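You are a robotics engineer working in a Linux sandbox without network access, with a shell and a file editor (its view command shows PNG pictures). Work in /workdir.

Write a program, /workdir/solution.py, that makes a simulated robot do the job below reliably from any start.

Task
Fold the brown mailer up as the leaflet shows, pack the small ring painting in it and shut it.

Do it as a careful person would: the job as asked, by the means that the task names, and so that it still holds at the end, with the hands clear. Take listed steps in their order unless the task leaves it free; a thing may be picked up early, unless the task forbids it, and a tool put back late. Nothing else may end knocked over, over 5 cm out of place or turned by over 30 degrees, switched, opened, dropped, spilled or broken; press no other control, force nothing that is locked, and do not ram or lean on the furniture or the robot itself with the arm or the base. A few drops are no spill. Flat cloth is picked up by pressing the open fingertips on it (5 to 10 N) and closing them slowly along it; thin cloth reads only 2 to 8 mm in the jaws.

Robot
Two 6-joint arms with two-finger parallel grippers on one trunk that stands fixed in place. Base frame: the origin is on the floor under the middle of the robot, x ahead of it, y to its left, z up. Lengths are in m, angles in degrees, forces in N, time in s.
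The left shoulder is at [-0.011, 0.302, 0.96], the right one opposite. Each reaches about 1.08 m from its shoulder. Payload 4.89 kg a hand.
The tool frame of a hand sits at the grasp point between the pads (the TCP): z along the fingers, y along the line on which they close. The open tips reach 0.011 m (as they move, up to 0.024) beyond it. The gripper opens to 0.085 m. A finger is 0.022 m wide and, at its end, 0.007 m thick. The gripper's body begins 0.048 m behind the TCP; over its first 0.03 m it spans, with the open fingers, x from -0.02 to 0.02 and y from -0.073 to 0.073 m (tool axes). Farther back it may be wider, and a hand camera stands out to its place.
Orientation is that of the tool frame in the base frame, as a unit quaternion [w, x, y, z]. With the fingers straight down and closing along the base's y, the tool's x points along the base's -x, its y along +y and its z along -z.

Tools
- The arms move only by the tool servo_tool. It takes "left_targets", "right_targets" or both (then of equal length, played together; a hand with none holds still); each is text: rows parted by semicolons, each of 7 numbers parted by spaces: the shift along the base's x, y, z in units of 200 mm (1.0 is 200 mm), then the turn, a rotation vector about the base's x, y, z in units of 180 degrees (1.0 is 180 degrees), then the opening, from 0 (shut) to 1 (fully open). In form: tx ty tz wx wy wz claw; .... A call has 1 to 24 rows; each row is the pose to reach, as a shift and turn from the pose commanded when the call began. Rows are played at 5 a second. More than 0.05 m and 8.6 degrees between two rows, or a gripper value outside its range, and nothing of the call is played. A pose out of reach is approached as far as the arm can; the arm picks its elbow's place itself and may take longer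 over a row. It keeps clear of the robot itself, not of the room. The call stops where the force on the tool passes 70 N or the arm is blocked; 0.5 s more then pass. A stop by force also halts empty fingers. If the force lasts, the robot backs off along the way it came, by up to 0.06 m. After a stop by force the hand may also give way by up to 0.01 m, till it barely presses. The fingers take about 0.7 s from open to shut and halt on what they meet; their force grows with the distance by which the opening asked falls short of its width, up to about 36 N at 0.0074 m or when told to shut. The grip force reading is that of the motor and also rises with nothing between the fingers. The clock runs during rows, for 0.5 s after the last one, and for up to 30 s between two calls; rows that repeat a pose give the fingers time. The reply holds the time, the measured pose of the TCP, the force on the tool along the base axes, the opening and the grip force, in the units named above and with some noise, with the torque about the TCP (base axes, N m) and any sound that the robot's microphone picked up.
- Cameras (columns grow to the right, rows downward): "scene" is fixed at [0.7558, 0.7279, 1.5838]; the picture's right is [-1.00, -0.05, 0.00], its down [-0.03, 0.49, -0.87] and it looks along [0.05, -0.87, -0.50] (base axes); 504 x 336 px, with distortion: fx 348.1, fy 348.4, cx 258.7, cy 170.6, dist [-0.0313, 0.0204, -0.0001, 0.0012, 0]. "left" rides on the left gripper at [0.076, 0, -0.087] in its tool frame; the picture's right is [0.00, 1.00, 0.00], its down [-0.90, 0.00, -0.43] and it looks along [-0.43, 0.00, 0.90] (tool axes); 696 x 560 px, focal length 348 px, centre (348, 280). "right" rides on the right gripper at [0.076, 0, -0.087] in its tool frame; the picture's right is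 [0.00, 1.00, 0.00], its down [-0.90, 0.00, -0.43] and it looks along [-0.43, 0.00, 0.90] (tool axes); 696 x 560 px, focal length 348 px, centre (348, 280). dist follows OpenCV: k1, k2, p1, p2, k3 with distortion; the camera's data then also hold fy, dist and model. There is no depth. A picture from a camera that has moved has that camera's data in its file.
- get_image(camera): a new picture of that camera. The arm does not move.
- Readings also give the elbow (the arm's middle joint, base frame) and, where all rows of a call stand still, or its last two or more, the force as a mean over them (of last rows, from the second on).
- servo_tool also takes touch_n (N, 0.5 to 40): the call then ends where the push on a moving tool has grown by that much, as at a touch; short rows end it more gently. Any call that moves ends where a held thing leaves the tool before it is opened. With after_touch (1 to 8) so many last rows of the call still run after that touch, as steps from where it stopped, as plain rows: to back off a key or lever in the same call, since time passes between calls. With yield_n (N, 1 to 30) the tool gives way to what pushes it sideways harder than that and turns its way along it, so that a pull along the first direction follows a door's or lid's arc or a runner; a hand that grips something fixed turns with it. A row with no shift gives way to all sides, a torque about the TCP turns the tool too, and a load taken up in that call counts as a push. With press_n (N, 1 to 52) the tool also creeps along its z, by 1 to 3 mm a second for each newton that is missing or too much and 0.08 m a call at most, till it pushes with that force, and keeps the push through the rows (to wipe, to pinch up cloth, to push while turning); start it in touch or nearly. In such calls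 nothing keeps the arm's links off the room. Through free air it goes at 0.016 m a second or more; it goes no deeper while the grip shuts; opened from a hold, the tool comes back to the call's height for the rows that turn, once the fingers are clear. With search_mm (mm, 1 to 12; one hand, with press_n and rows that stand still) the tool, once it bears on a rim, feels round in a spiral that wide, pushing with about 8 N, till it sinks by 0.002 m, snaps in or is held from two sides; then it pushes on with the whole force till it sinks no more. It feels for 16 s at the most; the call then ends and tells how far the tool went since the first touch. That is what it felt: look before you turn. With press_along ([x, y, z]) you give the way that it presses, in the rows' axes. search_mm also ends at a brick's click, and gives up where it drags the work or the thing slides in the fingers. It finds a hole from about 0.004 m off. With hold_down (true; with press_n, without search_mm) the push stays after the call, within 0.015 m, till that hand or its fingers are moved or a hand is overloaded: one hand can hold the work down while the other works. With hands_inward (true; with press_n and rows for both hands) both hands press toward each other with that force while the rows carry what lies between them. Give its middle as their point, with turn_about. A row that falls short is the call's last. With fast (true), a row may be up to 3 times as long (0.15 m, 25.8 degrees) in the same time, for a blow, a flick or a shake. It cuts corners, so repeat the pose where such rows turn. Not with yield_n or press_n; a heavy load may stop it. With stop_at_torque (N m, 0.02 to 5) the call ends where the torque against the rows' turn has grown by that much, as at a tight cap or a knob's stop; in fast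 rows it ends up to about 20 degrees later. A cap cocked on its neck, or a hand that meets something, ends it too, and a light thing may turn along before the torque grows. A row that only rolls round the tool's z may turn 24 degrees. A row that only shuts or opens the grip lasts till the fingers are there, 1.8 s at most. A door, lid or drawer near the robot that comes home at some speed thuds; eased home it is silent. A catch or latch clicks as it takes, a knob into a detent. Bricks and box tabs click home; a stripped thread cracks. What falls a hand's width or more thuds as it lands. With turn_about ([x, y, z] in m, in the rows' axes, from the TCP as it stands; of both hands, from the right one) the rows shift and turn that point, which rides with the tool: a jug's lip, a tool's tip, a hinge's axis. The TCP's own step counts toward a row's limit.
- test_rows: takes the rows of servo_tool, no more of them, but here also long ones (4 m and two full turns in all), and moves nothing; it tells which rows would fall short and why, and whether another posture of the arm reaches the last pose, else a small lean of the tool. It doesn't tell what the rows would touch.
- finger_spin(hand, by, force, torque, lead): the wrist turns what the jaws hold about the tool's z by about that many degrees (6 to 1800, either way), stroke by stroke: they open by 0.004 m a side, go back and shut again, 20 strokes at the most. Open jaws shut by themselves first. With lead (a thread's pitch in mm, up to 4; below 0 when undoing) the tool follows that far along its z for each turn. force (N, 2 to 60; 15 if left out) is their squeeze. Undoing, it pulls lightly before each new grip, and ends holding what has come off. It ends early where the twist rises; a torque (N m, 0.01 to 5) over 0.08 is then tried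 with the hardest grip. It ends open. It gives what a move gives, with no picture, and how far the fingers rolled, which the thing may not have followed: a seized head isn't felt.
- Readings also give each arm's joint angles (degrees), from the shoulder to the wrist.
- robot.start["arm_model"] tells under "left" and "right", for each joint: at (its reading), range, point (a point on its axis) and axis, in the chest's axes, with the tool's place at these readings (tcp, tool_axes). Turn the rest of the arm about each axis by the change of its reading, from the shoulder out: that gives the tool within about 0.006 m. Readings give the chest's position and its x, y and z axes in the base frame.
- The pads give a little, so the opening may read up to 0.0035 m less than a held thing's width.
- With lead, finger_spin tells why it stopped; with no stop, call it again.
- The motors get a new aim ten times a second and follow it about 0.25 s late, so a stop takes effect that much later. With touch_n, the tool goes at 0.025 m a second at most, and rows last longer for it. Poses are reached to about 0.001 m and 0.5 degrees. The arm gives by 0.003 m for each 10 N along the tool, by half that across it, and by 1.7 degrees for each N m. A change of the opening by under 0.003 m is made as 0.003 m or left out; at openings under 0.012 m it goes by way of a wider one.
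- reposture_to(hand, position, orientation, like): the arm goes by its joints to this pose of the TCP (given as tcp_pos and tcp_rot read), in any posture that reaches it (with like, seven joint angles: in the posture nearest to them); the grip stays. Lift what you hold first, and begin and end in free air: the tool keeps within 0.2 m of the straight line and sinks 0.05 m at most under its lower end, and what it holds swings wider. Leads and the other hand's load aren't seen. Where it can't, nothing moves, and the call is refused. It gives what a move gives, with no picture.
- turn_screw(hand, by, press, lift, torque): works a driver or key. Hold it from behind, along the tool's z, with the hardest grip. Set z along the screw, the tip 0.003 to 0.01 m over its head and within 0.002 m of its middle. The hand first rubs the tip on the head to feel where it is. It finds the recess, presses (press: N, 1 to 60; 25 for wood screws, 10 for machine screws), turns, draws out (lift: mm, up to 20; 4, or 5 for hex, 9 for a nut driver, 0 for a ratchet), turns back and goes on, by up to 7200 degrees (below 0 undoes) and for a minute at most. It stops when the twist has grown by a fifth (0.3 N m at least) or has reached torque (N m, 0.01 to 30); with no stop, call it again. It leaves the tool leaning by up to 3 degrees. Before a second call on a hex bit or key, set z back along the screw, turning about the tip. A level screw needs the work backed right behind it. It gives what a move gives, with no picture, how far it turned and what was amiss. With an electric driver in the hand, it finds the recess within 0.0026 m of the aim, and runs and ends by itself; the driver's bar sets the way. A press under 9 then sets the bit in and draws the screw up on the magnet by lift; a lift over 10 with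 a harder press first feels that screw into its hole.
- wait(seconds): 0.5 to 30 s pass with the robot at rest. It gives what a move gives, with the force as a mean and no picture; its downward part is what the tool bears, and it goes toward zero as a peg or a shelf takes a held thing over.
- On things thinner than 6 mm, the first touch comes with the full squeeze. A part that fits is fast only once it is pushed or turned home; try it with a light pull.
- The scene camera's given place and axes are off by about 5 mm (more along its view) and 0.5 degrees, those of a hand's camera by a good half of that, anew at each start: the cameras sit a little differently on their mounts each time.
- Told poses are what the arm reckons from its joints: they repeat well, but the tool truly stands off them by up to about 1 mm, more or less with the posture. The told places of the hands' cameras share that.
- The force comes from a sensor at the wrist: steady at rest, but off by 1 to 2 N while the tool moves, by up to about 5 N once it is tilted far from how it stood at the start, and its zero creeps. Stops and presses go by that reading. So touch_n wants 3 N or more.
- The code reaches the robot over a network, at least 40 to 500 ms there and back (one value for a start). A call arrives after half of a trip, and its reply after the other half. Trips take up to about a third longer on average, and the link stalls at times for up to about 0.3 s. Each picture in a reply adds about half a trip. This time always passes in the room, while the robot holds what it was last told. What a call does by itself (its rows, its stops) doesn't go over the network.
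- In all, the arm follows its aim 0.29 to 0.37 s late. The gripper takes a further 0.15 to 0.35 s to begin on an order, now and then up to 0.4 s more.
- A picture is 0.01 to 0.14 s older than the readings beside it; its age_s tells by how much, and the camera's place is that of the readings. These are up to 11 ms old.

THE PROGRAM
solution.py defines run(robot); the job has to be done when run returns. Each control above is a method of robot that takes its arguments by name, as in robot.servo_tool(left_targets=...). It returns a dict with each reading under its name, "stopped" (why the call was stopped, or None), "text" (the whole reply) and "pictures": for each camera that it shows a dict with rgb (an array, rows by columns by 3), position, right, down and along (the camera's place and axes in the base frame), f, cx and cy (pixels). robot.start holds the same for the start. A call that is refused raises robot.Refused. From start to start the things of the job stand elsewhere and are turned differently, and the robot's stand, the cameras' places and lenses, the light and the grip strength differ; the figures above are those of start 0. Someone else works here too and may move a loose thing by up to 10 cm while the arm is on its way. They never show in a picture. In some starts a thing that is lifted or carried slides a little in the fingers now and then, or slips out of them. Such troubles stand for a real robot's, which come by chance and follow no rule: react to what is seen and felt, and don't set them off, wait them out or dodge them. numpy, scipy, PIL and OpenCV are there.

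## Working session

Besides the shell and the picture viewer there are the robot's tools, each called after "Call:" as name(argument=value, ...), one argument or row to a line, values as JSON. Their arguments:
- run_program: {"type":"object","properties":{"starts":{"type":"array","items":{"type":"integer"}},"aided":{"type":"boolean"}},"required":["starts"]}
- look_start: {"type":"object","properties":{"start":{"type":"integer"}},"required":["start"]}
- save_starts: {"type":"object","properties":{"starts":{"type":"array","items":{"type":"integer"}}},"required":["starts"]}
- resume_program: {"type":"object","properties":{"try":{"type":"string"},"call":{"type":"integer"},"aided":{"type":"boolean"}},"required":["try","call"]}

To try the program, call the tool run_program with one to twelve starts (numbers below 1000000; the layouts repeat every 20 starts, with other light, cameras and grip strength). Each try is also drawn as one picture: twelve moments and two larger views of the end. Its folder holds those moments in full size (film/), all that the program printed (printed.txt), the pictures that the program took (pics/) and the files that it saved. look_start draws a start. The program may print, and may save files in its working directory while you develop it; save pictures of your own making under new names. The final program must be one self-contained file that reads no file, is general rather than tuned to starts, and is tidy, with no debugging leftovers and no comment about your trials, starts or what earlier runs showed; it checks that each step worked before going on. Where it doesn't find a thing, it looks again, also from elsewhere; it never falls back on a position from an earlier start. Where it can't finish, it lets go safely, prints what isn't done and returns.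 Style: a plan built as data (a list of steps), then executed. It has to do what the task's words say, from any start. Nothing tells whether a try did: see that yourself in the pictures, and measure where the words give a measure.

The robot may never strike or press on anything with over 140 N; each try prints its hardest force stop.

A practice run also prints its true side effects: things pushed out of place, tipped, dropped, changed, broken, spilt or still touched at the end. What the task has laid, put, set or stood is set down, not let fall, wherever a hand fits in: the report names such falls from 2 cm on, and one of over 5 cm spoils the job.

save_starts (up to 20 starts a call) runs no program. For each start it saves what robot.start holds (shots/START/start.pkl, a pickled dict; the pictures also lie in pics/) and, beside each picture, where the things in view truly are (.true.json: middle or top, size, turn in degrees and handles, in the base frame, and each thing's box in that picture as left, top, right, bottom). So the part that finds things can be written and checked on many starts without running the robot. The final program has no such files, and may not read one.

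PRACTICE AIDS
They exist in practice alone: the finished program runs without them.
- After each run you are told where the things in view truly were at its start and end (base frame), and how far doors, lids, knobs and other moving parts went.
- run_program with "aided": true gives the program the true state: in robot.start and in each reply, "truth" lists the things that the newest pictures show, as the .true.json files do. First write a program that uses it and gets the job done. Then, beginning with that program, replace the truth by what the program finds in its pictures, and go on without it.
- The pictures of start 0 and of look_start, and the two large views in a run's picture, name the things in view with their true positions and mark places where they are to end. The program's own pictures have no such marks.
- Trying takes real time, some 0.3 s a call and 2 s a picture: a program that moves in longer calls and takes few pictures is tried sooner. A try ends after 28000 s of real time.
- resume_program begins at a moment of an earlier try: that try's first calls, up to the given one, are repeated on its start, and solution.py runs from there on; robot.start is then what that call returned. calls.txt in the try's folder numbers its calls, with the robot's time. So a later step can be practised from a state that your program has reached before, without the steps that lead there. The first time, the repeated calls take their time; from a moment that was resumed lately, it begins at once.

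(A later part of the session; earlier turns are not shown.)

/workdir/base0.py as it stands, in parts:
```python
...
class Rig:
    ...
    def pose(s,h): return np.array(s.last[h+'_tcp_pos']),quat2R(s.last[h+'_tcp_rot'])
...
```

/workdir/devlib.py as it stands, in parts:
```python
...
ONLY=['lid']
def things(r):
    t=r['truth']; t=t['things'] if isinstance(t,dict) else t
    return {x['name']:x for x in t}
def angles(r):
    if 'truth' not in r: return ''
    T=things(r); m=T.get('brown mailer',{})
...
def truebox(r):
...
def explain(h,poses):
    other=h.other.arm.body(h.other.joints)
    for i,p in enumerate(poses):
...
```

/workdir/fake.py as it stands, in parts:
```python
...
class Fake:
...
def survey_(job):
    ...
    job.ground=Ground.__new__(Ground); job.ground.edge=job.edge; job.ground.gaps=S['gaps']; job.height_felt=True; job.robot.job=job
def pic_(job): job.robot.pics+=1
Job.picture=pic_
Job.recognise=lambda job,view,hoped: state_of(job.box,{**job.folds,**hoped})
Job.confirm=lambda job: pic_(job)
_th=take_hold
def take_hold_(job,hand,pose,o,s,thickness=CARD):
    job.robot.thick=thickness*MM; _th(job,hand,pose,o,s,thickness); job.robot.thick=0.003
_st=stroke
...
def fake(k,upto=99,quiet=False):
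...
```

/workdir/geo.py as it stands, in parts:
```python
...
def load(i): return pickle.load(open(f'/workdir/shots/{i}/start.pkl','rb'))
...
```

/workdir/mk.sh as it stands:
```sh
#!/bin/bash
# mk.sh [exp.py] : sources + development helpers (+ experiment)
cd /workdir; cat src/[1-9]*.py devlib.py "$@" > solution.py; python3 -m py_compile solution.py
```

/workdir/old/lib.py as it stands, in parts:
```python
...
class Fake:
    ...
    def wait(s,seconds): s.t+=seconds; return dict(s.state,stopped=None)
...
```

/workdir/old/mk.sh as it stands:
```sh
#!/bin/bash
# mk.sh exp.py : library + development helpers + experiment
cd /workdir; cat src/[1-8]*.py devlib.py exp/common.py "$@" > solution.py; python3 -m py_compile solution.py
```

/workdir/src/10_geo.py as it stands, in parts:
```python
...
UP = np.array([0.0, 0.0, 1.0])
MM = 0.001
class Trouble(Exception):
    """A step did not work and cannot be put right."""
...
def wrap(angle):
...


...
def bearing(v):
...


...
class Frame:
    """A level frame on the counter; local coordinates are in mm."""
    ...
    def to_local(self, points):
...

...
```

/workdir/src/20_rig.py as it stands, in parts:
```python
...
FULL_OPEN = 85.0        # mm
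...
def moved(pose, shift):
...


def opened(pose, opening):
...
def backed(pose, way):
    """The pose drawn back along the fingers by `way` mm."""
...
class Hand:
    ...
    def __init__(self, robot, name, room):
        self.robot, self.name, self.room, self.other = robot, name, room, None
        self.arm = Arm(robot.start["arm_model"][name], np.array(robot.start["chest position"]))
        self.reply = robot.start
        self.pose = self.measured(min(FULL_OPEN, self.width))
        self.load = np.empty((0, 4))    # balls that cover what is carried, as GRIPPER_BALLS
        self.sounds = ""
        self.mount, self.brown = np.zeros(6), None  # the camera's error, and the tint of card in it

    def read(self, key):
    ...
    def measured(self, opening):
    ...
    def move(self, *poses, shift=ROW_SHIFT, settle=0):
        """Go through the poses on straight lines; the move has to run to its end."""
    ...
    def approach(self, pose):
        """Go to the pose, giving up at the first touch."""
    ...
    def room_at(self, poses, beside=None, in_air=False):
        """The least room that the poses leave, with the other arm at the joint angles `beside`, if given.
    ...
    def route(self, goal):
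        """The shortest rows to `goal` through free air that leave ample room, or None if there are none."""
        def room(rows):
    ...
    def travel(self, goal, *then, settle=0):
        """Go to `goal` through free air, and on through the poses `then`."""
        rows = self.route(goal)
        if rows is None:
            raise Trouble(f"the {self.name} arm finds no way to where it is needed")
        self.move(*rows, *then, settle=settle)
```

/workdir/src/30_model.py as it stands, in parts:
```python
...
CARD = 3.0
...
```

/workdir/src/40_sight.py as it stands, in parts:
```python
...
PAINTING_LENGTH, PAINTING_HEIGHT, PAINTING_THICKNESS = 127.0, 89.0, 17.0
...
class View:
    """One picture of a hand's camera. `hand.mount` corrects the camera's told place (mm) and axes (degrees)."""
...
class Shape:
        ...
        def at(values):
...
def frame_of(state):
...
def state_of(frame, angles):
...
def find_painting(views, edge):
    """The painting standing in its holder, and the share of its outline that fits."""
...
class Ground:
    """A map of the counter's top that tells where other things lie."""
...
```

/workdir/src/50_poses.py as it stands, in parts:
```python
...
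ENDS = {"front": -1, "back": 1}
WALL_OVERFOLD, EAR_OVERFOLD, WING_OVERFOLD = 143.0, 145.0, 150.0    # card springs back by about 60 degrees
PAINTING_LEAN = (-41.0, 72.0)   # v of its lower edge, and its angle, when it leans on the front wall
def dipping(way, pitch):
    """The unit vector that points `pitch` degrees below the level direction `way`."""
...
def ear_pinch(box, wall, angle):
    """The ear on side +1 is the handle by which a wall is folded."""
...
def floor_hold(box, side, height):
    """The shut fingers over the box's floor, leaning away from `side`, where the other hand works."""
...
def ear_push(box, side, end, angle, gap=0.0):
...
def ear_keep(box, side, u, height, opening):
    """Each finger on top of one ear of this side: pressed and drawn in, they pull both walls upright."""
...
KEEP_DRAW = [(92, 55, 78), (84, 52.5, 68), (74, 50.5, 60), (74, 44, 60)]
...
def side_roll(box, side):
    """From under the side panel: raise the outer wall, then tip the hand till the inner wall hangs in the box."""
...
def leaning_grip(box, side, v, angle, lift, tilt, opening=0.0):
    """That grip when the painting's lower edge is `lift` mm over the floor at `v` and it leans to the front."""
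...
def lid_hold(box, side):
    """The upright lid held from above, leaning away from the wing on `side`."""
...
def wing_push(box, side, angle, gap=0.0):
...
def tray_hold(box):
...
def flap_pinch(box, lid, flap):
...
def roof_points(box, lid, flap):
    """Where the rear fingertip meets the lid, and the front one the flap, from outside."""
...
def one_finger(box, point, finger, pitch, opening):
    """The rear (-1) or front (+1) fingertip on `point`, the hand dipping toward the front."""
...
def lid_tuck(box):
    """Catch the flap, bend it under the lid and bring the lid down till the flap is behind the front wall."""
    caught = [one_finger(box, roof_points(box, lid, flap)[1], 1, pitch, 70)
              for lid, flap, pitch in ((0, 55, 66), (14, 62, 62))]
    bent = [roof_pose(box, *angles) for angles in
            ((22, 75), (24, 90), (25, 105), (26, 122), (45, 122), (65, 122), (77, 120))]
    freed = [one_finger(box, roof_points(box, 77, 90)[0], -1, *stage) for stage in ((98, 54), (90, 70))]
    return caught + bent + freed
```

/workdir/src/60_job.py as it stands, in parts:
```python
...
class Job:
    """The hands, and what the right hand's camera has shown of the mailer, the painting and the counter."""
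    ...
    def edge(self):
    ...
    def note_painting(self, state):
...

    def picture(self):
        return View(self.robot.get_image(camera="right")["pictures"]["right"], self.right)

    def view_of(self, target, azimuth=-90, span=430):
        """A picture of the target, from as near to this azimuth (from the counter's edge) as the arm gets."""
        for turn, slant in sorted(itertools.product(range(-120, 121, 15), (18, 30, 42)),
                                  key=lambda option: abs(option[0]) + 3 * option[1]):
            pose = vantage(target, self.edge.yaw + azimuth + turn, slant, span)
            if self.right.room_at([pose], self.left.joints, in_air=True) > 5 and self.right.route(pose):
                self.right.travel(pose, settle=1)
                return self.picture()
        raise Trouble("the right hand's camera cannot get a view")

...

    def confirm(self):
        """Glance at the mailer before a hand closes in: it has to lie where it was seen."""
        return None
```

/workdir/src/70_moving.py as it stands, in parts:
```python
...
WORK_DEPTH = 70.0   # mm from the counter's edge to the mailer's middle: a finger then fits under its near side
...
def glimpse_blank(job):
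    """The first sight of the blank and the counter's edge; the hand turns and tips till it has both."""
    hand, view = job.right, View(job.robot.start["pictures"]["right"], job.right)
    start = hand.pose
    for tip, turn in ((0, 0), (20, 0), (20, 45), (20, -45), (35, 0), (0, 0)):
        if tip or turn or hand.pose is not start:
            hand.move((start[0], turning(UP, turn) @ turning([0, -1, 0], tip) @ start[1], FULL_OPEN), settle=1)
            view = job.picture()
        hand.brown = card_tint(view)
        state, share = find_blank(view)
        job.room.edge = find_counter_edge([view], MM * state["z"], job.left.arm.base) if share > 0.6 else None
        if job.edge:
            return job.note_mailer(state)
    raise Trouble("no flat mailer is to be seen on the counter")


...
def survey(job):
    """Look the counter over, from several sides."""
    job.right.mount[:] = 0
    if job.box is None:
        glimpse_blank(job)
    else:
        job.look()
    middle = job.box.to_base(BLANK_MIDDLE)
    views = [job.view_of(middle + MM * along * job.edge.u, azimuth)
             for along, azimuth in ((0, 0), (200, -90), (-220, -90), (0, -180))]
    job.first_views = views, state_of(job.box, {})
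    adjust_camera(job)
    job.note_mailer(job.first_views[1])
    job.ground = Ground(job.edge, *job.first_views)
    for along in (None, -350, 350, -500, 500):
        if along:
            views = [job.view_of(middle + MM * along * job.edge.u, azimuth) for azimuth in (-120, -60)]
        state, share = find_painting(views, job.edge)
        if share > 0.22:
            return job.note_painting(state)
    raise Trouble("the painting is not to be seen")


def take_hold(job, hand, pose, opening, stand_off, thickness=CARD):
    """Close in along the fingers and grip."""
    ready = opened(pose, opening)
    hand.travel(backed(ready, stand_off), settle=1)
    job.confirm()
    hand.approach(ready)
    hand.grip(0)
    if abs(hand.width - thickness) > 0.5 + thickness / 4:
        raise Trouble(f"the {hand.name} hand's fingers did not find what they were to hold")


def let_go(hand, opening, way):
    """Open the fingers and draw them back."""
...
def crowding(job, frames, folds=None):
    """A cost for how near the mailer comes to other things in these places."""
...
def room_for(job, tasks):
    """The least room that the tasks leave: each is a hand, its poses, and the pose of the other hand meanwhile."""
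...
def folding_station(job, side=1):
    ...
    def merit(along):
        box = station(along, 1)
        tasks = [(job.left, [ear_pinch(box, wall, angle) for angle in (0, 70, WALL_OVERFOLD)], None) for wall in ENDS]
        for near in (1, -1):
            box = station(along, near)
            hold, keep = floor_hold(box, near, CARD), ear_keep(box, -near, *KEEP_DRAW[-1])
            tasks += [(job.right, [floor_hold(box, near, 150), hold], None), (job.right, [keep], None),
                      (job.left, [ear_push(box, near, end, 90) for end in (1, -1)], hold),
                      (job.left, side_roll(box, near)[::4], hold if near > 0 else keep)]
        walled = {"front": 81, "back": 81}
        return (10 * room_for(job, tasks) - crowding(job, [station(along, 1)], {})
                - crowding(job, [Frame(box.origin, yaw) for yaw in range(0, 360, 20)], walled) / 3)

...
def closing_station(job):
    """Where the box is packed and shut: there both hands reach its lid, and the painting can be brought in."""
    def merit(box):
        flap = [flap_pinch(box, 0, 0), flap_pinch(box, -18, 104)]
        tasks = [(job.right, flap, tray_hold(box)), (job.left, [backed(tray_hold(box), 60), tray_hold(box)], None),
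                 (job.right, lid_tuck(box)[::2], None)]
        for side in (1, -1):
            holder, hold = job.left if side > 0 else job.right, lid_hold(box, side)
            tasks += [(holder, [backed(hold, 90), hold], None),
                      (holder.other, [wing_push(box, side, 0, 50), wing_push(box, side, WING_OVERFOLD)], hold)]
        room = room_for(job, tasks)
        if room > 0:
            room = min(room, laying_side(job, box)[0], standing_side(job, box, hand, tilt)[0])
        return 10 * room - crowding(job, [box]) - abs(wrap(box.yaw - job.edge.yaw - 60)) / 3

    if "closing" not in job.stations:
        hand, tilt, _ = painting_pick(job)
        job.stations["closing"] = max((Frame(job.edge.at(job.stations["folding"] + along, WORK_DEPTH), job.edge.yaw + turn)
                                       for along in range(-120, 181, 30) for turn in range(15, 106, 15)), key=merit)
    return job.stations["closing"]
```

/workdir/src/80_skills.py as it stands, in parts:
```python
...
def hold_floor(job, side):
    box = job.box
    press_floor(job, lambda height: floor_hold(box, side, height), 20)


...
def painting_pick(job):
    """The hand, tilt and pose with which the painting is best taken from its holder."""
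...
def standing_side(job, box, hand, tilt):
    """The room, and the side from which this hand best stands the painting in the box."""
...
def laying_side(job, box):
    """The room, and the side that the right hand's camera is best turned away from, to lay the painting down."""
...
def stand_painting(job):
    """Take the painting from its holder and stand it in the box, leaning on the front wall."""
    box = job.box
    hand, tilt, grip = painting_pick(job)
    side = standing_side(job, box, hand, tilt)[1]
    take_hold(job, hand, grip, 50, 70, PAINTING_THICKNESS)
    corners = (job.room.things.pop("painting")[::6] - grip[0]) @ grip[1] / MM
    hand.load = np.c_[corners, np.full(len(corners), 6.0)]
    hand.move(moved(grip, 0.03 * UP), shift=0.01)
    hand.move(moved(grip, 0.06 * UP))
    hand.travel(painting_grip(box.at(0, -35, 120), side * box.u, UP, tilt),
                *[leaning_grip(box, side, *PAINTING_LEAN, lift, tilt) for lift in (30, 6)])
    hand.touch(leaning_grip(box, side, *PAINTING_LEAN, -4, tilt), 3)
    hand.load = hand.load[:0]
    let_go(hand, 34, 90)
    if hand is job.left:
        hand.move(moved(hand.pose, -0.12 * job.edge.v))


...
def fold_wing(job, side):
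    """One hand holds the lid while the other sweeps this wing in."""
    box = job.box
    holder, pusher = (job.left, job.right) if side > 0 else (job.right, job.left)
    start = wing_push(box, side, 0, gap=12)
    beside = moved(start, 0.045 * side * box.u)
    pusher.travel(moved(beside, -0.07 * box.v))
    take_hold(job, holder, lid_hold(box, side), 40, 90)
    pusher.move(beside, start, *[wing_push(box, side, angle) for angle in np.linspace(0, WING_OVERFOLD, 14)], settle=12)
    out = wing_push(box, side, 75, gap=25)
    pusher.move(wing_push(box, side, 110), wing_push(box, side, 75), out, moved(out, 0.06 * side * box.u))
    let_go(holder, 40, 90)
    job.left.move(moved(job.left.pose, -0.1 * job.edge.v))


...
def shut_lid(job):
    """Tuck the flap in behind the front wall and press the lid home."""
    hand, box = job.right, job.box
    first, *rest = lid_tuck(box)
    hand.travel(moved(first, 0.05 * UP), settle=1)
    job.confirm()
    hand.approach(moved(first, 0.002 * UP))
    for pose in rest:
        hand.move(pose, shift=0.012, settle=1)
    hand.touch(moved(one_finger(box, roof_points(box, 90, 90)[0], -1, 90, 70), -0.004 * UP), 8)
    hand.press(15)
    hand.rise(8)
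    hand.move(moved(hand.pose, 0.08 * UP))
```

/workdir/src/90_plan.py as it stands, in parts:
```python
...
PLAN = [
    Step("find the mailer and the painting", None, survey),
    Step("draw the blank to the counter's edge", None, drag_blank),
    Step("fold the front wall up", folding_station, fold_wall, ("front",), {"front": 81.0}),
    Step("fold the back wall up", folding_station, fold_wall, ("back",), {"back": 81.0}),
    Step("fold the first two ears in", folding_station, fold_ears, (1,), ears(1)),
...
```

View /workdir/v/m.png

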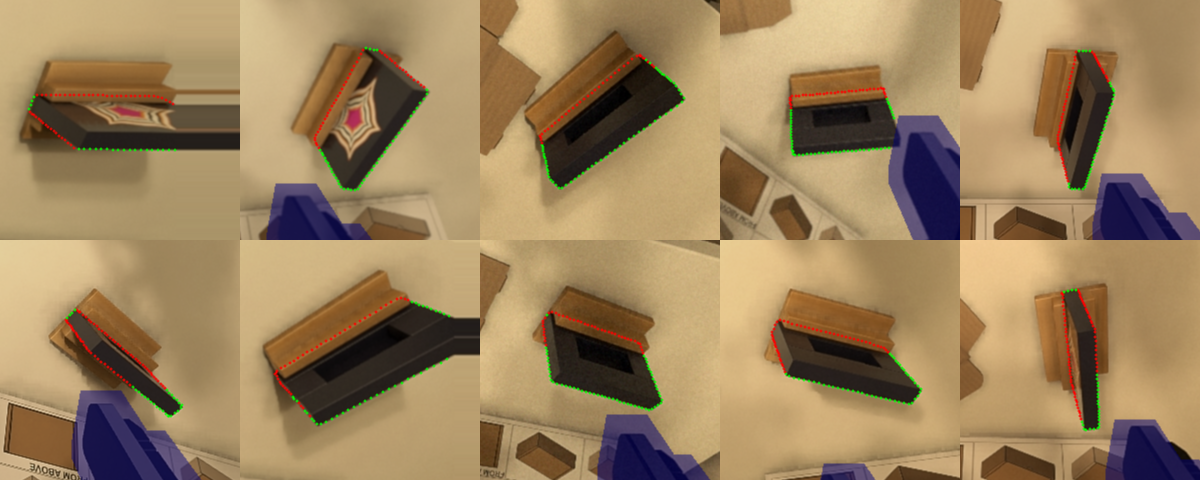

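View /workdir/v/m1.png

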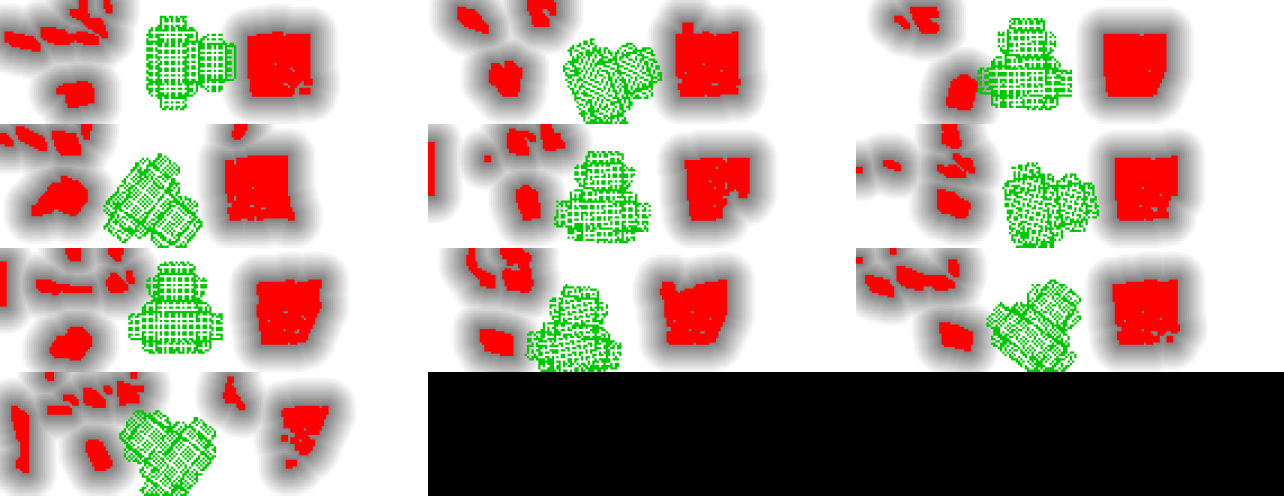

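```bash
cd /workdir && python3 - <<'EOF'
import re
def sub(f,a,b,n=1):
    s=open(f).read(); assert s.count(a)>=1,(f,a); open(f,'w').write(s.replace(a,b) if n==0 else s.replace(a,b,n))
sub('src/20_rig.py','''        self.pose = self.measured(min(FULL_OPEN, self.width))
''','''        self.pose = self.home = self.measured(min(FULL_OPEN, self.width))
        self.busy = False               # at work, so that it cannot make way for the other hand
''')
sub('src/20_rig.py','''        """Go to `goal` through free air, and on through the poses `then`."""
        rows = self.route(goal)
        if rows is None:
            raise Trouble(f"the {self.name} arm finds no way to where it is needed")
        self.move(*rows, *then, settle=settle)
''','''        """Go to `goal` through free air, and on through the poses `then`. An idle arm makes way if need be."""
        rows = self.route(goal)
        for hand in [self] if self.other.busy else [self.other, self]:
            if rows is None:
                hand.move(*hand.route(opened(hand.home, hand.pose[2])) or [])
                rows = self.route(goal)
        if rows is None:
            raise Trouble(f"the {self.name} arm finds no way to where it is needed")
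        self.busy = True
        self.move(*rows, *then, settle=settle)
''')
sub('src/60_job.py','''                self.right.travel(pose, settle=1)
                return self.picture()''','''                self.right.travel(pose, settle=1)
                self.left.busy = self.right.busy = False
                return self.picture()''')
sub('src/50_poses.py','''    caught = [one_finger(box, roof_points(box, lid, flap)[1], 1, pitch, 70)
              for lid, flap, pitch in ((0, 55, 66), (14, 62, 62))]
''','''    caught = [one_finger(box, roof_points(box, lid, flap)[1] + MM * gap * dipping(box.v, -55), 1, pitch, 70)
              for lid, flap, pitch, gap in ((0, 55, 66, 25), (0, 55, 66, 2), (14, 62, 62, 0))]
''')
sub('src/80_skills.py','''    first, *rest = lid_tuck(box)
    hand.travel(moved(first, 0.05 * UP), settle=1)
    job.confirm()
    hand.approach(moved(first, 0.002 * UP))
''','''    ready, first, *rest = lid_tuck(box)
    hand.travel(ready, settle=1)
    job.confirm()
    hand.approach(first)
''')
EOF
./py fake.py 0 1 2 3 4 5 6 7 8 9 > /tmp/f1.txt 2>&1 & cd /workdir; ./py fake.py 10 11 12 13 14 15 16 17 18 19 > /tmp/f2.txt 2>&1; wait; cat /tmp/f1.txt /tmp/f2.txt
```

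```text
0 t=522 calls 228 pics 35 cpu 7 (-51,70,-90)g93 (-51,69,90)g118 (-51,69,-90)g143 (68,69,60)g185 P | 12:arms 18 slack 19 counter 38
1 t=542 calls 236 pics 37 cpu 7 (64,63,-83)g116 (65,69,-90)g126 (65,70,90)g145 (65,70,-90)g177 (95,70,60)g200 P | 12:arms 18 slack 21 counter 38
2 t=552 calls 238 pics 37 cpu 9 (-12,44,-63)g90 (-13,70,-90)g126 (-13,70,90)g126 (-13,70,-90)g178 (76,70,60)g255 P | 12:arms 19 slack 20 counter 38
3 t=552 calls 238 pics 37 cpu 8 (20,49,-69)g109 (0,70,-90)g120 (0,70,90)g139 (0,70,-90)g173 (90,69,60)g235 P | 12:arms 20 slack 21 counter 38
4 t=553 calls 242 pics 39 cpu 8 (43,18,26)g113 (-9,31,-48)g92 (-14,69,-90)g140 (-14,69,90)g164 (-14,69,-90)g198 (75,70,60)g230 P | 12:arms 19 slack 20 counter 38
5 t=541 calls 236 pics 37 cpu 9 (57,49,-69)g107 (42,70,-90)g123 (42,70,90)g141 (42,70,-90)g176 (72,69,60)g180 P | 12:arms 17 slack 20 counter 38
6 t=536 calls 235 pics 37 cpu 6 (-18,19,-29)g58 (-22,70,-90)g46 (-22,69,90)g156 (-22,69,-90)g190 (67,70,60)g136 P | 12:arms 19 slack 19 counter 38; 13:arms 77 slack 2 counter 96
7 t=558 calls 240 pics 37 cpu 8 (0,50,-69)g98 (10,70,-90)g114 (10,70,90)g149 (10,70,-90)g183 (70,69,60)g197 P | 12:arms 19 slack 19 counter 38
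8 t=532 calls 232 pics 35 cpu 7 (-62,70,-90)g87 (-62,70,90)g136 (-62,70,-90)g168 (87,69,60)g117 P | 12:arms 19 slack 21 counter 38
9 t=113 calls 58 pics 14 cpu 10 (434,13,12)g119 (430,12,-7)g129 (427,26,-42)g72 (434,49,-69)g31 (408,56,-76)g58 (447,69,-90)g16 | FAIL 2 fold the front wall up: the left arm finds no way to where it is needed
10 t=403 calls 171 pics 26 cpu 6 (-51,70,-90)g118 (-51,69,90)g137 (-51,69,-90)g170 (-171,69,15)g-5 P | 9:arms -58 slack 11 counter 67; FAIL 10 fold one wing of the lid in: the left arm finds no way to where it is needed
11 t=538 calls 233 pics 35 cpu 9 (-6,70,-90)g131 (-6,70,90)g188 (-6,70,-90)g218 (83,70,60)g221 P | 12:arms 19 slack 20 counter 38
12 t=553 calls 240 pics 37 cpu 8 (70,49,-69)g63 (71,70,-90)g53 (71,69,90)g141 (71,69,-90)g173 (71,69,60)g156 P | 12:arms 19 slack 20 counter 38
13 t=536 calls 233 pics 35 cpu 6 (-67,70,-90)g94 (-67,70,90)g162 (-67,70,-90)g187 (82,69,60)g124 P | 12:arms 18 slack 20 counter 38
14 t=550 calls 238 pics 37 cpu 10 (33,50,-69)g93 (34,70,-90)g125 (34,69,90)g144 (34,69,-90)g176 (94,69,60)g223 P | 12:arms 19 slack 21 counter 38
15 t=528 calls 230 pics 35 cpu 7 (28,70,-90)g110 (28,70,90)g131 (28,70,-90)g159 (88,69,60)g224 P | 12:arms 20 slack 21 counter 38
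16 t=558 calls 242 pics 37 cpu 6 (-2,49,-69)g127 (-15,69,-90)g109 (-15,70,90)g109 (-15,70,-90)g198 (74,69,60)g259 P | 12:arms 17 slack 20 counter 38
17 t=534 calls 235 pics 37 cpu 6 (-63,49,-69)g115 (-52,69,-90)g126 (-52,69,90)g163 (-52,69,-90)g209 (67,69,60)g186 P | 12:arms 20 slack 19 counter 38
18 t=520 calls 228 pics 35 cpu 8 (55,69,-90)g119 (55,69,90)g144 (55,69,-90)g177 (85,69,60)g186 P | 12:arms 19 slack 21 counter 38
19 t=564 calls 245 pics 39 cpu 9 (55,14,-15)g76 (31,49,-69)g91 (33,69,-90)g124 (33,70,90)g142 (33,70,-90)g175 (93,70,60)g222 P | 12:arms 19 slack 21 counter 38
```

```bash
cd /workdir && cat > exp/k1.py <<'EOF'
from fake import *
for k in range(20):
    r=Fake(k); r.k=k; job=Job(r); survey_(job)
    hand,tilt,pose=painting_pick(job); E=job.edge
    box=Frame(E.at(80,70) if k!=9 else E.at(480,70),E.yaw+60)
    print(k,hand.name,tilt,E.to_local(frame_of(job.painting).origin).round(0),'rel %.0f'%wrap(job.painting['yaw']-E.yaw),'skew %.0f'%(wrap(2*(bearing(pose[1][:,1])+90-job.painting['yaw']))/2),'room %.0f'%hand.room_at([backed(pose,70),pose]),'stand',np.round(standing_side(job,box,hand,tilt),0),'lay',np.round(laying_side(job,box)))
EOF
./py exp/k1.py; WHY=1 ./py fake.py 9
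```

```text
0 right 60 [-322.  190.   11.] rel -140 skew -8 room 21 stand [15.  1.] lay [15.  1.]
1 right 40 [-234.  137.   11.] rel -146 skew -0 room 40 stand [15.  1.] lay [15.  1.]
2 right 40 [-314.  171.   11.] rel 128 skew 0 room 15 stand [15.  1.] lay [15.  1.]
3 right 40 [-293.  132.   11.] rel 135 skew -0 room 10 stand [15.  1.] lay [15.  1.]
4 right 40 [-337.  130.   11.] rel -168 skew -0 room 39 stand [15.  1.] lay [15.  1.]
5 right 40 [-259.  104.   11.] rel -143 skew 0 room 40 stand [15.  1.] lay [15.  1.]
6 right 40 [-340.  132.   11.] rel -174 skew -0 room 31 stand [15.  1.] lay [15.  1.]
7 right 40 [-289.   95.   11.] rel -66 skew 0 room 34 stand [15.  1.] lay [15.  1.]
8 left 60 [-363.  144.   11.] rel 154 skew -0 room 23 stand [15. -1.] lay [15.  1.]
9 right 60 [ 81. 241.  11.] rel 93 skew 8 room 14 stand [15.  1.] lay [15.  1.]
10 right 40 [-338.  116.   11.] rel -166 skew -0 room 31 stand [15.  1.] lay [15.  1.]
11 left 50 [-330.  184.   11.] rel -99 skew 0 room 27 stand [15. -1.] lay [15.  1.]
12 left 40 [-214.  129.   11.] rel -106 skew 0 room 32 stand [15. -1.] lay [15.  1.]
13 left 70 [-367.  203.   11.] rel -128 skew 24 room 13 stand [15. -1.] lay [15.  1.]
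14 right 40 [-247.  183.   11.] rel -78 skew 0 room 41 stand [15.  1.] lay [15.  1.]
15 right 40 [-258.  176.   11.] rel 157 skew 4 room 10 stand [15.  1.] lay [15.  1.]
16 left 60 [-349.  110.   11.] rel -126 skew 0 room 21 stand [15. -1.] lay [15.  1.]
17 right 40 [-382.  117.   11.] rel 172 skew -0 room 14 stand [15.  1.] lay [15.  1.]
18 right 40 [-244.  140.   11.] rel 166 skew -0 room 13 stand [15.  1.] lay [15.  1.]
19 right 40 [-258.  165.   11.] rel -63 skew 0 room 26 stand [15.  1.] lay [15.  1.]
  0 [164. -75. 332.] [ 3. -4. 79. 75. 90.  3.] slack 77 self 227 (27, 26) counter 378 air 77
  1 [ 315. -128.    2.] [ 17.  59. 142. -69.  77.  90.] slack -3 self 175 (9, 26) counter 158 air -3
  0 [ 515. -109.  269.] [24.  2. 83. 85. 90. 24.] slack 80 self 226 (26, 27) counter 325 air 80
9 t=113 calls 58 pics 14 cpu 9 (434,13,12)g119 (430,12,-7)g129 (427,26,-42)g72 (434,49,-69)g31 (408,56,-76)g58 (447,69,-90)g16 | FAIL 2 fold the front wall up: the left arm finds no way to where it is needed
```

```bash
cd /workdir && cat > exp/k2.py <<'EOF'
from fake import *
k=10
r=Fake(k); r.k=k; job=Job(r); survey_(job); E=job.edge
print(E.to_local(job.left.arm.base),E.to_local(job.right.arm.base))
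for turn in (45,60,75):
  for u in (40,70,100,130,160):
    box=Frame(E.at(u,70),E.yaw+turn)
    flap = [flap_pinch(box, 0, 0), flap_pinch(box, -18, 104)]
    tasks = [(job.right, flap, tray_hold(box)), (job.left, [backed(tray_hold(box), 60), tray_hold(box)], None),(job.right, lid_tuck(box)[::2], None)]
    for side in (1, -1):
        holder, hold = job.left if side > 0 else job.right, lid_hold(box, side)
        tasks += [(holder, [backed(hold, 90), hold], None),(holder.other, [wing_push(box, side, 0, 50), wing_push(box, side, WING_OVERFOLD)], hold)]
    print(turn,u,[float(round(room_for(job,[t]),0)) for t in tasks])
k=9
r=Fake(k); r.k=k; job=Job(r); survey_(job); E=job.edge
print(E.to_local(job.left.arm.base),E.to_local(job.right.arm.base),E.to_local(job.box.origin),wrap(job.box.yaw-E.yaw))
m=np.where(job.ground.gaps<0,'#','.'); 
for row in m.T[::-1][::3]: print(''.join(row[60::2]))
EOF
./py exp/k2.py
```

```text
[  -0.     -878.8203   49.1   ] [ 595.2839 -286.1677   49.1   ]
45 40 [-8.0, 15.0, -inf, -inf, 15.0, 15.0, 10.0]
45 70 [-8.0, 15.0, -inf, -inf, 15.0, 15.0, 12.0]
45 100 [-8.0, 15.0, 4.0, -inf, 15.0, 15.0, 13.0]
45 130 [-8.0, 15.0, 15.0, -inf, 15.0, 15.0, 15.0]
45 160 [-8.0, 15.0, 15.0, -inf, 15.0, 15.0, 15.0]
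60 40 [-8.0, 15.0, -inf, -inf, 11.0, 15.0, 15.0]
60 70 [-8.0, 15.0, -inf, -inf, 15.0, 15.0, 15.0]
60 100 [-8.0, 15.0, 3.0, -inf, 15.0, 15.0, 15.0]
60 130 [-8.0, 15.0, 15.0, -inf, 15.0, 15.0, 15.0]
60 160 [-9.0, 15.0, 15.0, -inf, 15.0, 15.0, 15.0]
75 40 [-9.0, 15.0, -inf, 14.0, -inf, 15.0, 15.0]
75 70 [-9.0, 15.0, -inf, 15.0, -inf, 15.0, 15.0]
75 100 [-9.0, 15.0, 15.0, 15.0, -inf, 15.0, 15.0]
75 130 [-9.0, 15.0, 15.0, 15.0, -inf, 15.0, 15.0]
75 160 [-10.0, 15.0, 15.0, 15.0, 15.0, 15.0, 15.0]
[  -0.     -511.1812   48.9   ] [ 839.9812 -516.8054   48.9   ] [427.0927 170.7263   0.    ] 33.327690877855275
....########.....................................................
...#######.......................................................
##.#######.......................................................
##########.......................................................
....######.......................................................
....###.......................................####.#####.........
....####..................................##############.........
...######.................................##############.........
#..########...............................##############.........
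....########..............................##############.........
.....#######..............................##############.........
.......#####..............................##.####.######.........
........##...................................###..######.........
...........................................###....#####..........
...........................................##.....###............
.................................................................
.................................................................
.................................................................
.................................................................
```

```bash
cd /workdir && cat > ed.py <<'EOF'
def sub(f,a,b,n=1):
    f='/workdir/src/'+f if '/' not in f else f
    s=open(f).read(); assert s.count(a)>=1,(f,a); open(f,'w').write(s.replace(a,b) if n==0 else s.replace(a,b,n))
EOF
python3 - <<'EOF'
from ed import sub
sub('70_moving.py','''        tasks = [(job.left, [ear_pinch(box, wall, angle) for angle in (0, 70, WALL_OVERFOLD)], None) for wall in ENDS]
''','''        tasks = [(job.left, [backed(ear_pinch(box, wall, angle), way) for angle, way in
                             ((0, 70), (0, 0), (70, 0), (WALL_OVERFOLD, 0), (86, 60))], None) for wall in ENDS]
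''')
sub('70_moving.py','''        tasks = [(job.right, flap, tray_hold(box)), (job.left''','''        tasks = [(job.right, flap, None), (job.left''')
sub('70_moving.py','[backed(hold, 90), hold]','[backed(hold, 80), hold]')
sub('80_skills.py','take_hold(job, holder, lid_hold(box, side), 40, 90)','take_hold(job, holder, lid_hold(box, side), 40, 80)')
sub('80_skills.py','let_go(holder, 40, 90)','let_go(holder, 40, 80)')
sub('70_moving.py','''        return 10 * room - crowding(job, [box]) - abs(wrap(box.yaw - job.edge.yaw - 60)) / 3
''','''        return (10 * room - crowding(job, [box]) - abs(wrap(box.yaw - job.edge.yaw - 60)) / 3
                + job.edge.to_local(box.origin)[1])
''')
sub('70_moving.py','''        job.stations["closing"] = max((Frame(job.edge.at(job.stations["folding"] + along, WORK_DEPTH), job.edge.yaw + turn)
                                       for along in range(-120, 181, 30) for turn in range(15, 106, 15)), key=merit)
''','''        places = itertools.product(range(-120, 211, 30), (WORK_DEPTH, 50), range(30, 91, 15))
        job.stations["closing"] = max((Frame(job.edge.at(job.stations["folding"] + along, depth), job.edge.yaw + turn)
                                       for along, depth, turn in places), key=merit)
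''')
EOF
cat > fakeall.sh <<'EOF'
#!/bin/bash
cd /workdir; ./py fake.py 0 1 2 3 4 5 6 7 8 9 > /tmp/f1.txt 2>&1 & 
cd /workdir; ./py fake.py 10 11 12 13 14 15 16 17 18 19 > /tmp/f2.txt 2>&1; wait; cat /tmp/f1.txt /tmp/f2.txt | sed 's/calls [0-9]* pics [0-9]* //'
EOF
chmod +x fakeall.sh; ./fakeall.sh
```

```text
0 t=520 cpu 6 (-51,70,-90)g93 (-51,69,90)g118 (-51,69,-90)g143 (128,70,60)g126 P | 12:arms 18 slack 24 counter 38
1 t=542 cpu 7 (64,63,-83)g116 (65,69,-90)g126 (65,70,90)g145 (65,70,-90)g177 (95,70,60)g200 P | 12:arms 18 slack 21 counter 38
2 t=550 cpu 10 (-12,44,-63)g90 (-13,70,-90)g126 (-13,70,90)g126 (-13,70,-90)g178 (106,70,60)g248 P | 12:arms 19 slack 22 counter 38
3 t=549 cpu 11 (20,49,-69)g109 (0,70,-90)g120 (0,70,90)g139 (0,70,-90)g173 (120,70,60)g233 P | 12:arms 19 slack 23 counter 38
4 t=551 cpu 8 (43,18,26)g113 (-9,31,-48)g92 (-14,69,-90)g140 (-14,69,90)g164 (-14,69,-90)g198 (105,70,60)g200 P | 12:arms 19 slack 22 counter 38
5 t=540 cpu 11 (57,49,-69)g107 (42,70,-90)g123 (42,70,90)g141 (42,70,-90)g176 (132,70,60)g223 P | 12:arms 17 slack 25 counter 38
6 t=533 cpu 8 (-18,19,-29)g58 (-22,70,-90)g46 (-22,69,90)g156 (-22,69,-90)g190 (97,70,60)g106 P | 12:arms 19 slack 22 counter 38
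7 t=556 cpu 8 (0,50,-69)g98 (10,70,-90)g114 (10,70,90)g149 (10,70,-90)g183 (100,69,60)g203 P | 12:arms 19 slack 22 counter 38
8 t=535 cpu 7 (-42,69,-90)g67 (-42,69,90)g156 (-42,69,-90)g188 (77,70,60)g127 P | 12:arms 19 slack 20 counter 38
9 t=141 cpu 15 (457,13,12)g96 (437,12,-7)g123 (411,22,-35)g106 (421,31,-48)g68 (430,49,-69)g34 (388,56,-76)g77 (407,63,-83)g59 (507,69,-90)g-5 | FAIL 2 fold the front wall up: the right hand's camera cannot get a view
10 t=536 cpu 8 (-51,70,-90)g118 (-51,69,90)g137 (-51,69,-90)g170 (158,70,75)g160 P | 12:arms 15 slack 27 counter 38
11 t=538 cpu 9 (-6,70,-90)g131 (-6,70,90)g188 (-6,70,-90)g218 (83,70,60)g221 P | 12:arms 19 slack 20 counter 38
12 t=552 cpu 9 (70,49,-69)g63 (71,70,-90)g53 (71,69,90)g141 (71,69,-90)g173 (131,70,60)g173 P | 12:arms 19 slack 25 counter 38
13 t=534 cpu 8 (-47,69,-90)g74 (-47,69,90)g181 (-47,69,-90)g207 (102,70,60)g105 P | 12:arms 18 slack 22 counter 38
14 t=549 cpu 10 (33,50,-69)g93 (34,70,-90)g125 (34,69,90)g144 (34,69,-90)g176 (124,70,60)g229 P | 12:arms 19 slack 24 counter 38
15 t=526 cpu 7 (28,70,-90)g110 (28,70,90)g131 (28,70,-90)g159 (148,70,60)g205 P | 12:arms 19 slack 26 counter 38
16 t=558 cpu 8 (-2,49,-69)g127 (-15,69,-90)g109 (-15,70,90)g109 (-15,70,-90)g198 (164,70,60)g188 P | 12:arms 17 slack 28 counter 38
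17 t=534 cpu 8 (-63,49,-69)g115 (-52,69,-90)g126 (-52,69,90)g163 (-52,69,-90)g209 (97,70,60)g156 P | 12:arms 20 slack 22 counter 38
18 t=519 cpu 8 (55,69,-90)g119 (55,69,90)g144 (55,69,-90)g177 (115,70,60)g213 P | 12:arms 19 slack 23 counter 38
19 t=561 cpu 11 (55,14,-15)g76 (31,49,-69)g91 (33,69,-90)g124 (33,70,90)g142 (33,70,-90)g175 (153,70,60)g236 P | 12:arms 19 slack 26 counter 38
```

```bash
cd /workdir && cat > exp/k2.py <<'EOF'
from fake import *
k=9
r=Fake(k); r.k=k; job=Job(r); survey_(job); E=job.edge
print(job.left.arm.range.T)
def station(along, side): return Frame(job.edge.at(along, WORK_DEPTH), job.edge.yaw - 90 * side)
for along in range(340,541,40):
    box = station(along, 1)
    tasks = [(job.left, [backed(ear_pinch(box, wall, angle), way) for angle, way in ((0, 70), (0, 0), (70, 0), (WALL_OVERFOLD, 0), (86, 60))], None) for wall in ENDS]
    for near in (1, -1):
        box = station(along, near)
        hold, keep = floor_hold(box, near, CARD), ear_keep(box, -near, *KEEP_DRAW[-1])
        tasks += [(job.right, [floor_hold(box, near, 150), hold], None), (job.right, [keep], None),(job.left, [ear_push(box, near, end, 90) for end in (1, -1)], hold),(job.left, side_roll(box, near)[::4], hold if near > 0 else keep)]
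    print(along,[float(round(room_for(job,[t]),0)) for t in tasks],round(crowding(job,[station(along,1)],{})))
box=station(460,1)
for wall in ENDS: explain(job.left,[backed(ear_pinch(box, wall, angle), way) for angle, way in ((0, 70), (0, 0), (70, 0), (WALL_OVERFOLD, 0), (86, 60))])
explain(job.left,side_roll(box,1)[::4])
EOF
./py exp/k2.py
```

```text
[[-170.  -95.    2.  -66. -170. -175.]
 [ 170.  112.  164.  273.  170.  175.]]
340 [-inf, -inf, -inf, 15.0, 15.0, -8.0, -inf, 15.0, 15.0, -6.0] 0
380 [-inf, -inf, -inf, 15.0, 15.0, -3.0, -inf, 15.0, 15.0, -1.0] 0
420 [-inf, -inf, -inf, 15.0, 15.0, 2.0, 5.0, 15.0, 15.0, -2.0] 0
460 [-inf, -10.0, 13.0, 14.0, 15.0, 3.0, 12.0, 14.0, 15.0, -2.0] 213
500 [-9.0, -8.0, 10.0, 11.0, 15.0, 3.0, 9.0, 11.0, 15.0, -2.0] 300
540 [-3.0, -7.0, 8.0, 8.0, 15.0, 3.0, 6.0, 8.0, 15.0, -3.0] 300
  0 [ 328. -128.    2.] [ 20.  58. 141. -71.  80.  90.] slack -5 self 168 (9, 26) counter 158 air -5
  1 [363. -67.   2.] [ 22.  55. 131. 276.  82.  90.] slack -3 self 169 (9, 26) counter 97 air -3
  2 [386. -67.  36.] [ 37.  27. 130. 217. 113.  36.] slack 34 self 192 (22, 26) counter 107 air 24
  3 [427. -67.  24.] [ 52.  40. 109. 184. 158.  -4.] slack 12 self 203 (22, 26) counter 97 air 12
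  4 [ 394. -119.   68.] [ 46.  20. 130. 201. 127.  30.] slack 34 self 174 (22, 26) counter 173 air 34
  0 [ 592. -128.    2.] [ 65.  59.  55.  25. 174.  90.] slack -4 self 98 (20, 2) counter 158 air -4
  1 [557. -67.   2.] [ 60.  57.  60.  27. 180.  90.] slack -10 self 125 (14, 30) counter 97 air -10
  2 [534. -67.  36.] [ 55.  38. 100. 175. 144.  24.] slack 26 self 167 (16, 26) counter 107 air 24
  3 [493. -67.  24.] [ 42.  41. 120. 232. 107.  62.] slack 41 self 205 (22, 26) counter 97 air 22
  4 [ 526. -119.   68.] [ 57.  30. 108. 180. 138.  36.] slack 32 self 162 (22, 27) counter 173 air 32
  0 [ 452. -174.  -12.] [ 61.  58. 110. 258. 151. -90.] slack 15 self 181 (11, 30) counter 212 air 15
  1 [452. -87. -10.] [  52.   64.  100.  267.  141. -100.] slack 6 self 170 (11, 26) counter 118 air 6
  2 [452. -82.  21.] [ 51.  57. 105. 256. 142. -93.] slack 17 self 178 (10, 30) counter 118 air 17
  3 [452. -57.  40.] [ 49.  53. 106. 249. 139. -90.] slack 24 self 185 (10, 30) counter 95 air 22
  4 [452. -47.  60.] [ 48.  50. 106. 246. 138. -90.] slack 27 self 181 (26, 26) counter 86 air 18
  5 [452. -33.  68.] [ 44.  29. 113. 193. 127. -64.] slack 43 self 124 (22, 26) counter 101 air 20
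  6 [452. -17.  68.] [ 37.  21. 102. 147. 108. -57.] slack 62 self 59 (21, 26) counter 108 air 21
  7 [452.  -2.  60.] [ 30.  27.  81. 108.  90. -60.] slack 79 self 5 (20, 26) counter 98 air 18
```

```bash
cd /workdir && python3 - <<'EOF'
from ed import sub
sub('60_job.py','''    def picture(self):
        return View(self.robot.get_image(camera="right")["pictures"]["right"], self.right)
''','''    def picture(self, hand):
        return View(self.robot.get_image(camera=hand.name)["pictures"][hand.name], hand)
''')
sub('60_job.py','return self.picture()','return self.picture(self.right)')
sub('60_job.py','''    def confirm(self):
''','''    def look_for_painting(self):
        """Find the painting in its holder, near where it was seen or else along the counter."""
        spots = [self.edge.at(along, 150) + MM * self.edge.to_local(self.box.origin)[0] * self.edge.u
                 for along in (-350, 350, -550, 550)]
        for spot in spots:
            for _ in range(2):
                spot = frame_of(self.painting).at(0, 0, 40) if self.painting else spot
                self.painting, share = find_painting([self.view_of(spot, azimuth, 380) for azimuth in (-90, 0)],
                                                     self.edge)
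                if share > 0.25:
                    return self.note_painting(self.painting)
                if share < 0.1:
                    self.painting = None
                    break
        raise Trouble("the painting is not to be seen")

    def confirm(self, hand, thing="mailer"):
''')
sub('70_moving.py','view = job.picture()','view = job.picture(hand)')
sub('70_moving.py','''    for along in (None, -350, 350, -500, 500):
        if along:
            views = [job.view_of(middle + MM * along * job.edge.u, azimuth) for azimuth in (-120, -60)]
        state, share = find_painting(views, job.edge)
        if share > 0.22:
            return job.note_painting(state)
    raise Trouble("the painting is not to be seen")
''','''    job.painting, share = find_painting(views, job.edge)
    if share > 0.25:
        job.note_painting(job.painting)
    else:
        job.look_for_painting()
''')
sub('70_moving.py','''def take_hold(job, hand, pose, opening, stand_off, thickness=CARD):
    """Close in along the fingers and grip."""
    ready = opened(pose, opening)
    hand.travel(backed(ready, stand_off), settle=1)
    job.confirm()
''','''def take_hold(job, hand, pose, opening, stand_off, thing="mailer"):
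    """Close in along the fingers and grip."""
    ready, thickness = opened(pose, opening), CARD if thing == "mailer" else PAINTING_THICKNESS
    hand.travel(backed(ready, stand_off), settle=1)
    job.confirm(hand, thing)
''')
sub('70_moving.py','job.confirm()','job.confirm(hand)')
sub('80_skills.py','job.confirm()','job.confirm(hand)')
sub('80_skills.py',', PAINTING_THICKNESS)',', "painting")',0)
sub('80_skills.py','''    box = job.box
    hand, tilt, grip = painting_pick(job)
''','''    job.look_for_painting()
    box = job.box
    hand, tilt, grip = painting_pick(job)
''')
sub('80_skills.py','''                *[leaning_grip(box, side, *PAINTING_LEAN, lift, tilt) for lift in (30, 6)])''','''                leaning_grip(box, side, *PAINTING_LEAN, 25, tilt))''')
sub('/workdir/fake.py','''def pic_(job): job.robot.pics+=1''','''def pic_(job,*a): job.robot.pics+=1
Job.look_for_painting=lambda job: [job.view_of(frame_of(job.painting).at(0,0,40),a,380) for a in (-90,0)]''')
sub('/workdir/fake.py','Job.confirm=lambda job: pic_(job)','Job.confirm=pic_')
sub('/workdir/fake.py','''def take_hold_(job,hand,pose,o,s,thickness=CARD):
    job.robot.thick=thickness*MM; _th(job,hand,pose,o,s,thickness)''','''def take_hold_(job,hand,pose,o,s,thing='mailer'):
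    job.robot.thick=0.003 if thing=='mailer' else 0.017; _th(job,hand,pose,o,s,thing)''')
EOF
cat > exp/log.py <<'EOF'

# ---- development: logging
ONLY[:]=[]
NAMES={'front':'front wall','back':'back wall','lid':'lid','flap':'tuck flap'}
for _s,_n in ((1,'right'),(-1,'left')):
    for _a,_b in (('front ear','front ear'),('back ear','back ear'),('outer','outer wall'),('top','wall top'),('inner','inner wall'),('wing','lid wing')): NAMES[_a,_s]=_n+' '+_b
def truefolds(r):
    T=things(r); return {k:T['brown mailer '+n]['now'] for k,n in NAMES.items() if 'brown mailer '+n in T}
DEV=dict(step='',n=0,truth=None,calls=0)
def note(*a):
    with open('log.txt','a') as f: print(*a,file=f)
def keep_state(job):
    return dict(box=job.box,folds=dict(job.folds),painting=job.painting,packed=job.packed,edge=job.room.edge,things=dict(job.room.things),ground=job.ground,stations=dict(job.stations),felt=job.height_felt)
def plain(x):
    if isinstance(x,Frame): return ('Frame',x.origin,x.yaw)
    if isinstance(x,Ground): return ('Ground',x.edge.origin,x.edge.yaw,x.gaps)
    if isinstance(x,dict): return {k:plain(v) for k,v in x.items()}
    return x
def unplain(x):
    if isinstance(x,tuple) and x and isinstance(x[0],str) and x[0]=='Frame': return Frame(*x[1:])
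    if isinstance(x,tuple) and x and isinstance(x[0],str) and x[0]=='Ground':
        g=Ground.__new__(Ground); g.edge=Frame(*x[1:3]); g.gaps=x[3]; return g
    if isinstance(x,dict): return {k:unplain(v) for k,v in x.items()}
    return x
def _picture(job,hand):
    import sys
    r=job.robot.get_image(camera=hand.name); pic=r['pictures'][hand.name]; DEV['truth']=r; DEV['calls']+=1
    f=sys._getframe(1); tag=f.f_code.co_name; tag=f.f_back.f_code.co_name if tag=='view_of' else tag
    st=keep_state(job); st.pop('ground'); st.pop('things')
    e=dict(pic=dict(pic),truth=r.get('truth'),hand=hand.name,tag=tag,step=DEV['step'],mount=hand.mount.copy(),brown=job.right.brown,state=plain(st),t=max(h.reply['t'] for h in (job.left,job.right)),
           L={k:v for k,v in job.left.reply.items() if k.startswith('left_')},R={k:v for k,v in job.right.reply.items() if k.startswith('right_')})
    pickle.dump(e,open('p%03d.pkl'%DEV['n'],'wb')); 
    T=things(r) if r.get('truth') else {}
    note(' pic %d %s %s'%(DEV['n'],hand.name,tag),angles(r) if T and tag=='look' else '',[T['small ring painting'].get(k) for k in ('centre','yaw','tilt')] if 'small ring painting' in T and 'painting' in str(DEV['step']) else ''); DEV['n']+=1
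    return View(pic,hand)
Job.picture=_picture
class Spy:
    def __init__(s,robot): s.robot=robot; s.start=robot.start; s.Refused=robot.Refused; s.get_image=robot.get_image; s.job=None
    def servo_tool(s,**kw):
        import sys
        r=s.robot.servo_tool(**kw); DEV['calls']+=1; n='left' if 'left_targets' in kw else 'right'; f=sys._getframe(1); names=[]
        while f and len(names)<5: names.append(f.f_code.co_name+(':%d'%f.f_lineno if len(names)>=1 else '')); f=f.f_back
        names=[x for x in names if not x.startswith(('play','_carry','carry_out','run'))]
        h=getattr(s.job,n); old=h.reply; h.reply=r; b=s.job.box; F=h.force; t=h.tip; w=h.width; h.reply=old
        extra={k:v for k,v in r.items() if not k.startswith(('left','right','chest')) and k not in('text','t','truth','pictures','stopped')}
        note('  %d t%.0f %s'%(DEV['calls'],r['t'],n[0]),'/'.join(x.split(':')[0] for x in names[:3][::-1]),b.to_local(t).round(1) if b else '','w%.1f'%w,(F@b.axes).round(1) if b else '',extra or '',(r['stopped'] or '')[:70])
        return r
_carry_out=carry_out
def carry_out(job,step):
    i=PLAN.index(step); DEV['step']=(i,step.name); note('STEP',i,step.name,'calls',DEV['calls'])
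    pickle.dump(dict(state=plain(keep_state(job)),calls=DEV['calls'],n=DEV['n'],hands={h.name:dict(pose=h.pose,home=h.home,mount=h.mount,brown=h.brown) for h in (job.left,job.right)},
                     model={k:job.robot.start[k] for k in ('arm_model','chest position')}),open('step%02d.pkl'%i,'wb'))
    if i>=DEV.get('stop',99): return True
    return _carry_out(job,step)
_print=print
def print(*a,**k):
    _print(*a,**k)
    if 'file' not in k: note('PRINT',*a)
_Job_init=Job.__init__
def _init(job,robot):
    spy=Spy(robot); spy.job=job
    if 'resume' in DEV:
        S=pickle.load(open('/workdir/runs/%s/step%02d.pkl'%DEV['resume'],'rb')); r=robot.wait(seconds=0.5); spy.start={**r,**S['model']}
    _Job_init(job,spy)
    if 'resume' in DEV:
        s=unplain(S['state']); job.box,job.folds,job.painting,job.packed,job.room.edge,job.room.things,job.ground,job.stations,job.height_felt=[s[k] for k in ('box','folds','painting','packed','edge','things','ground','stations','felt')]
        for h in (job.left,job.right): h.__dict__.update(S['hands'][h.name])
        DEV['calls']=S['calls']+1; DEV['n']=S['n']
        global carry_out
        inner=carry_out; carry_out=lambda job,step: True if PLAN.index(step)<DEV['resume'][1] else inner(job,step)
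Job.__init__=_init
EOF
cat > exp/aid.py <<'EOF'

# ---- development: the truth in place of sight
def _recognise(job,view,hoped):
    r=DEV['truth']
    if 'brown mailer' not in things(r): return None
    b=truebox(r); return state_of(Frame([*b.origin[:2],job.edge.origin[2]],b.yaw),{**job.folds,**hoped,**truefolds(r)})
def confirm(job,hand,thing='mailer'):
    job.picture(hand); r=DEV['truth']; T=things(r)
    if thing=='mailer' and 'brown mailer' in T:
        b=truebox(r); d=job.box.to_local(b.origin)
        if np.hypot(*d[:2])>5: raise Trouble('the mailer has moved %s'%d.round())
    if thing=='painting' and 'small ring painting' in T and 'painting' in job.room.things:
        d=frame_of(job.painting).to_local(T['small ring painting']['centre'])
        if np.hypot(*d[:2])>7: raise Trouble('the painting has moved %s'%d.round())
Job.recognise=_recognise; Job.confirm=confirm
EOF
./mk.sh exp/log.py exp/aid.py; ./py fake.py 3 11; head -5 runs/061_start10/calls.txt
```

```text
3 t=551 calls 238 pics 39 cpu 9 (20,49,-69)g109 (0,70,-90)g120 (0,70,90)g139 (0,70,-90)g173 (120,70,60)g233 P | 12:arms 19 slack 23 counter 38
11 t=545 calls 235 pics 37 cpu 9 (-6,70,-90)g131 (-6,70,90)g188 (-6,70,-90)g218 (83,70,60)g221 P | 12:arms 19 slack 20 counter 38
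1 3.1 s servo_tool
2 3.2 s get_image
3 6.8 s servo_tool
4 7.0 s get_image
5 10.6 s servo_tool
```

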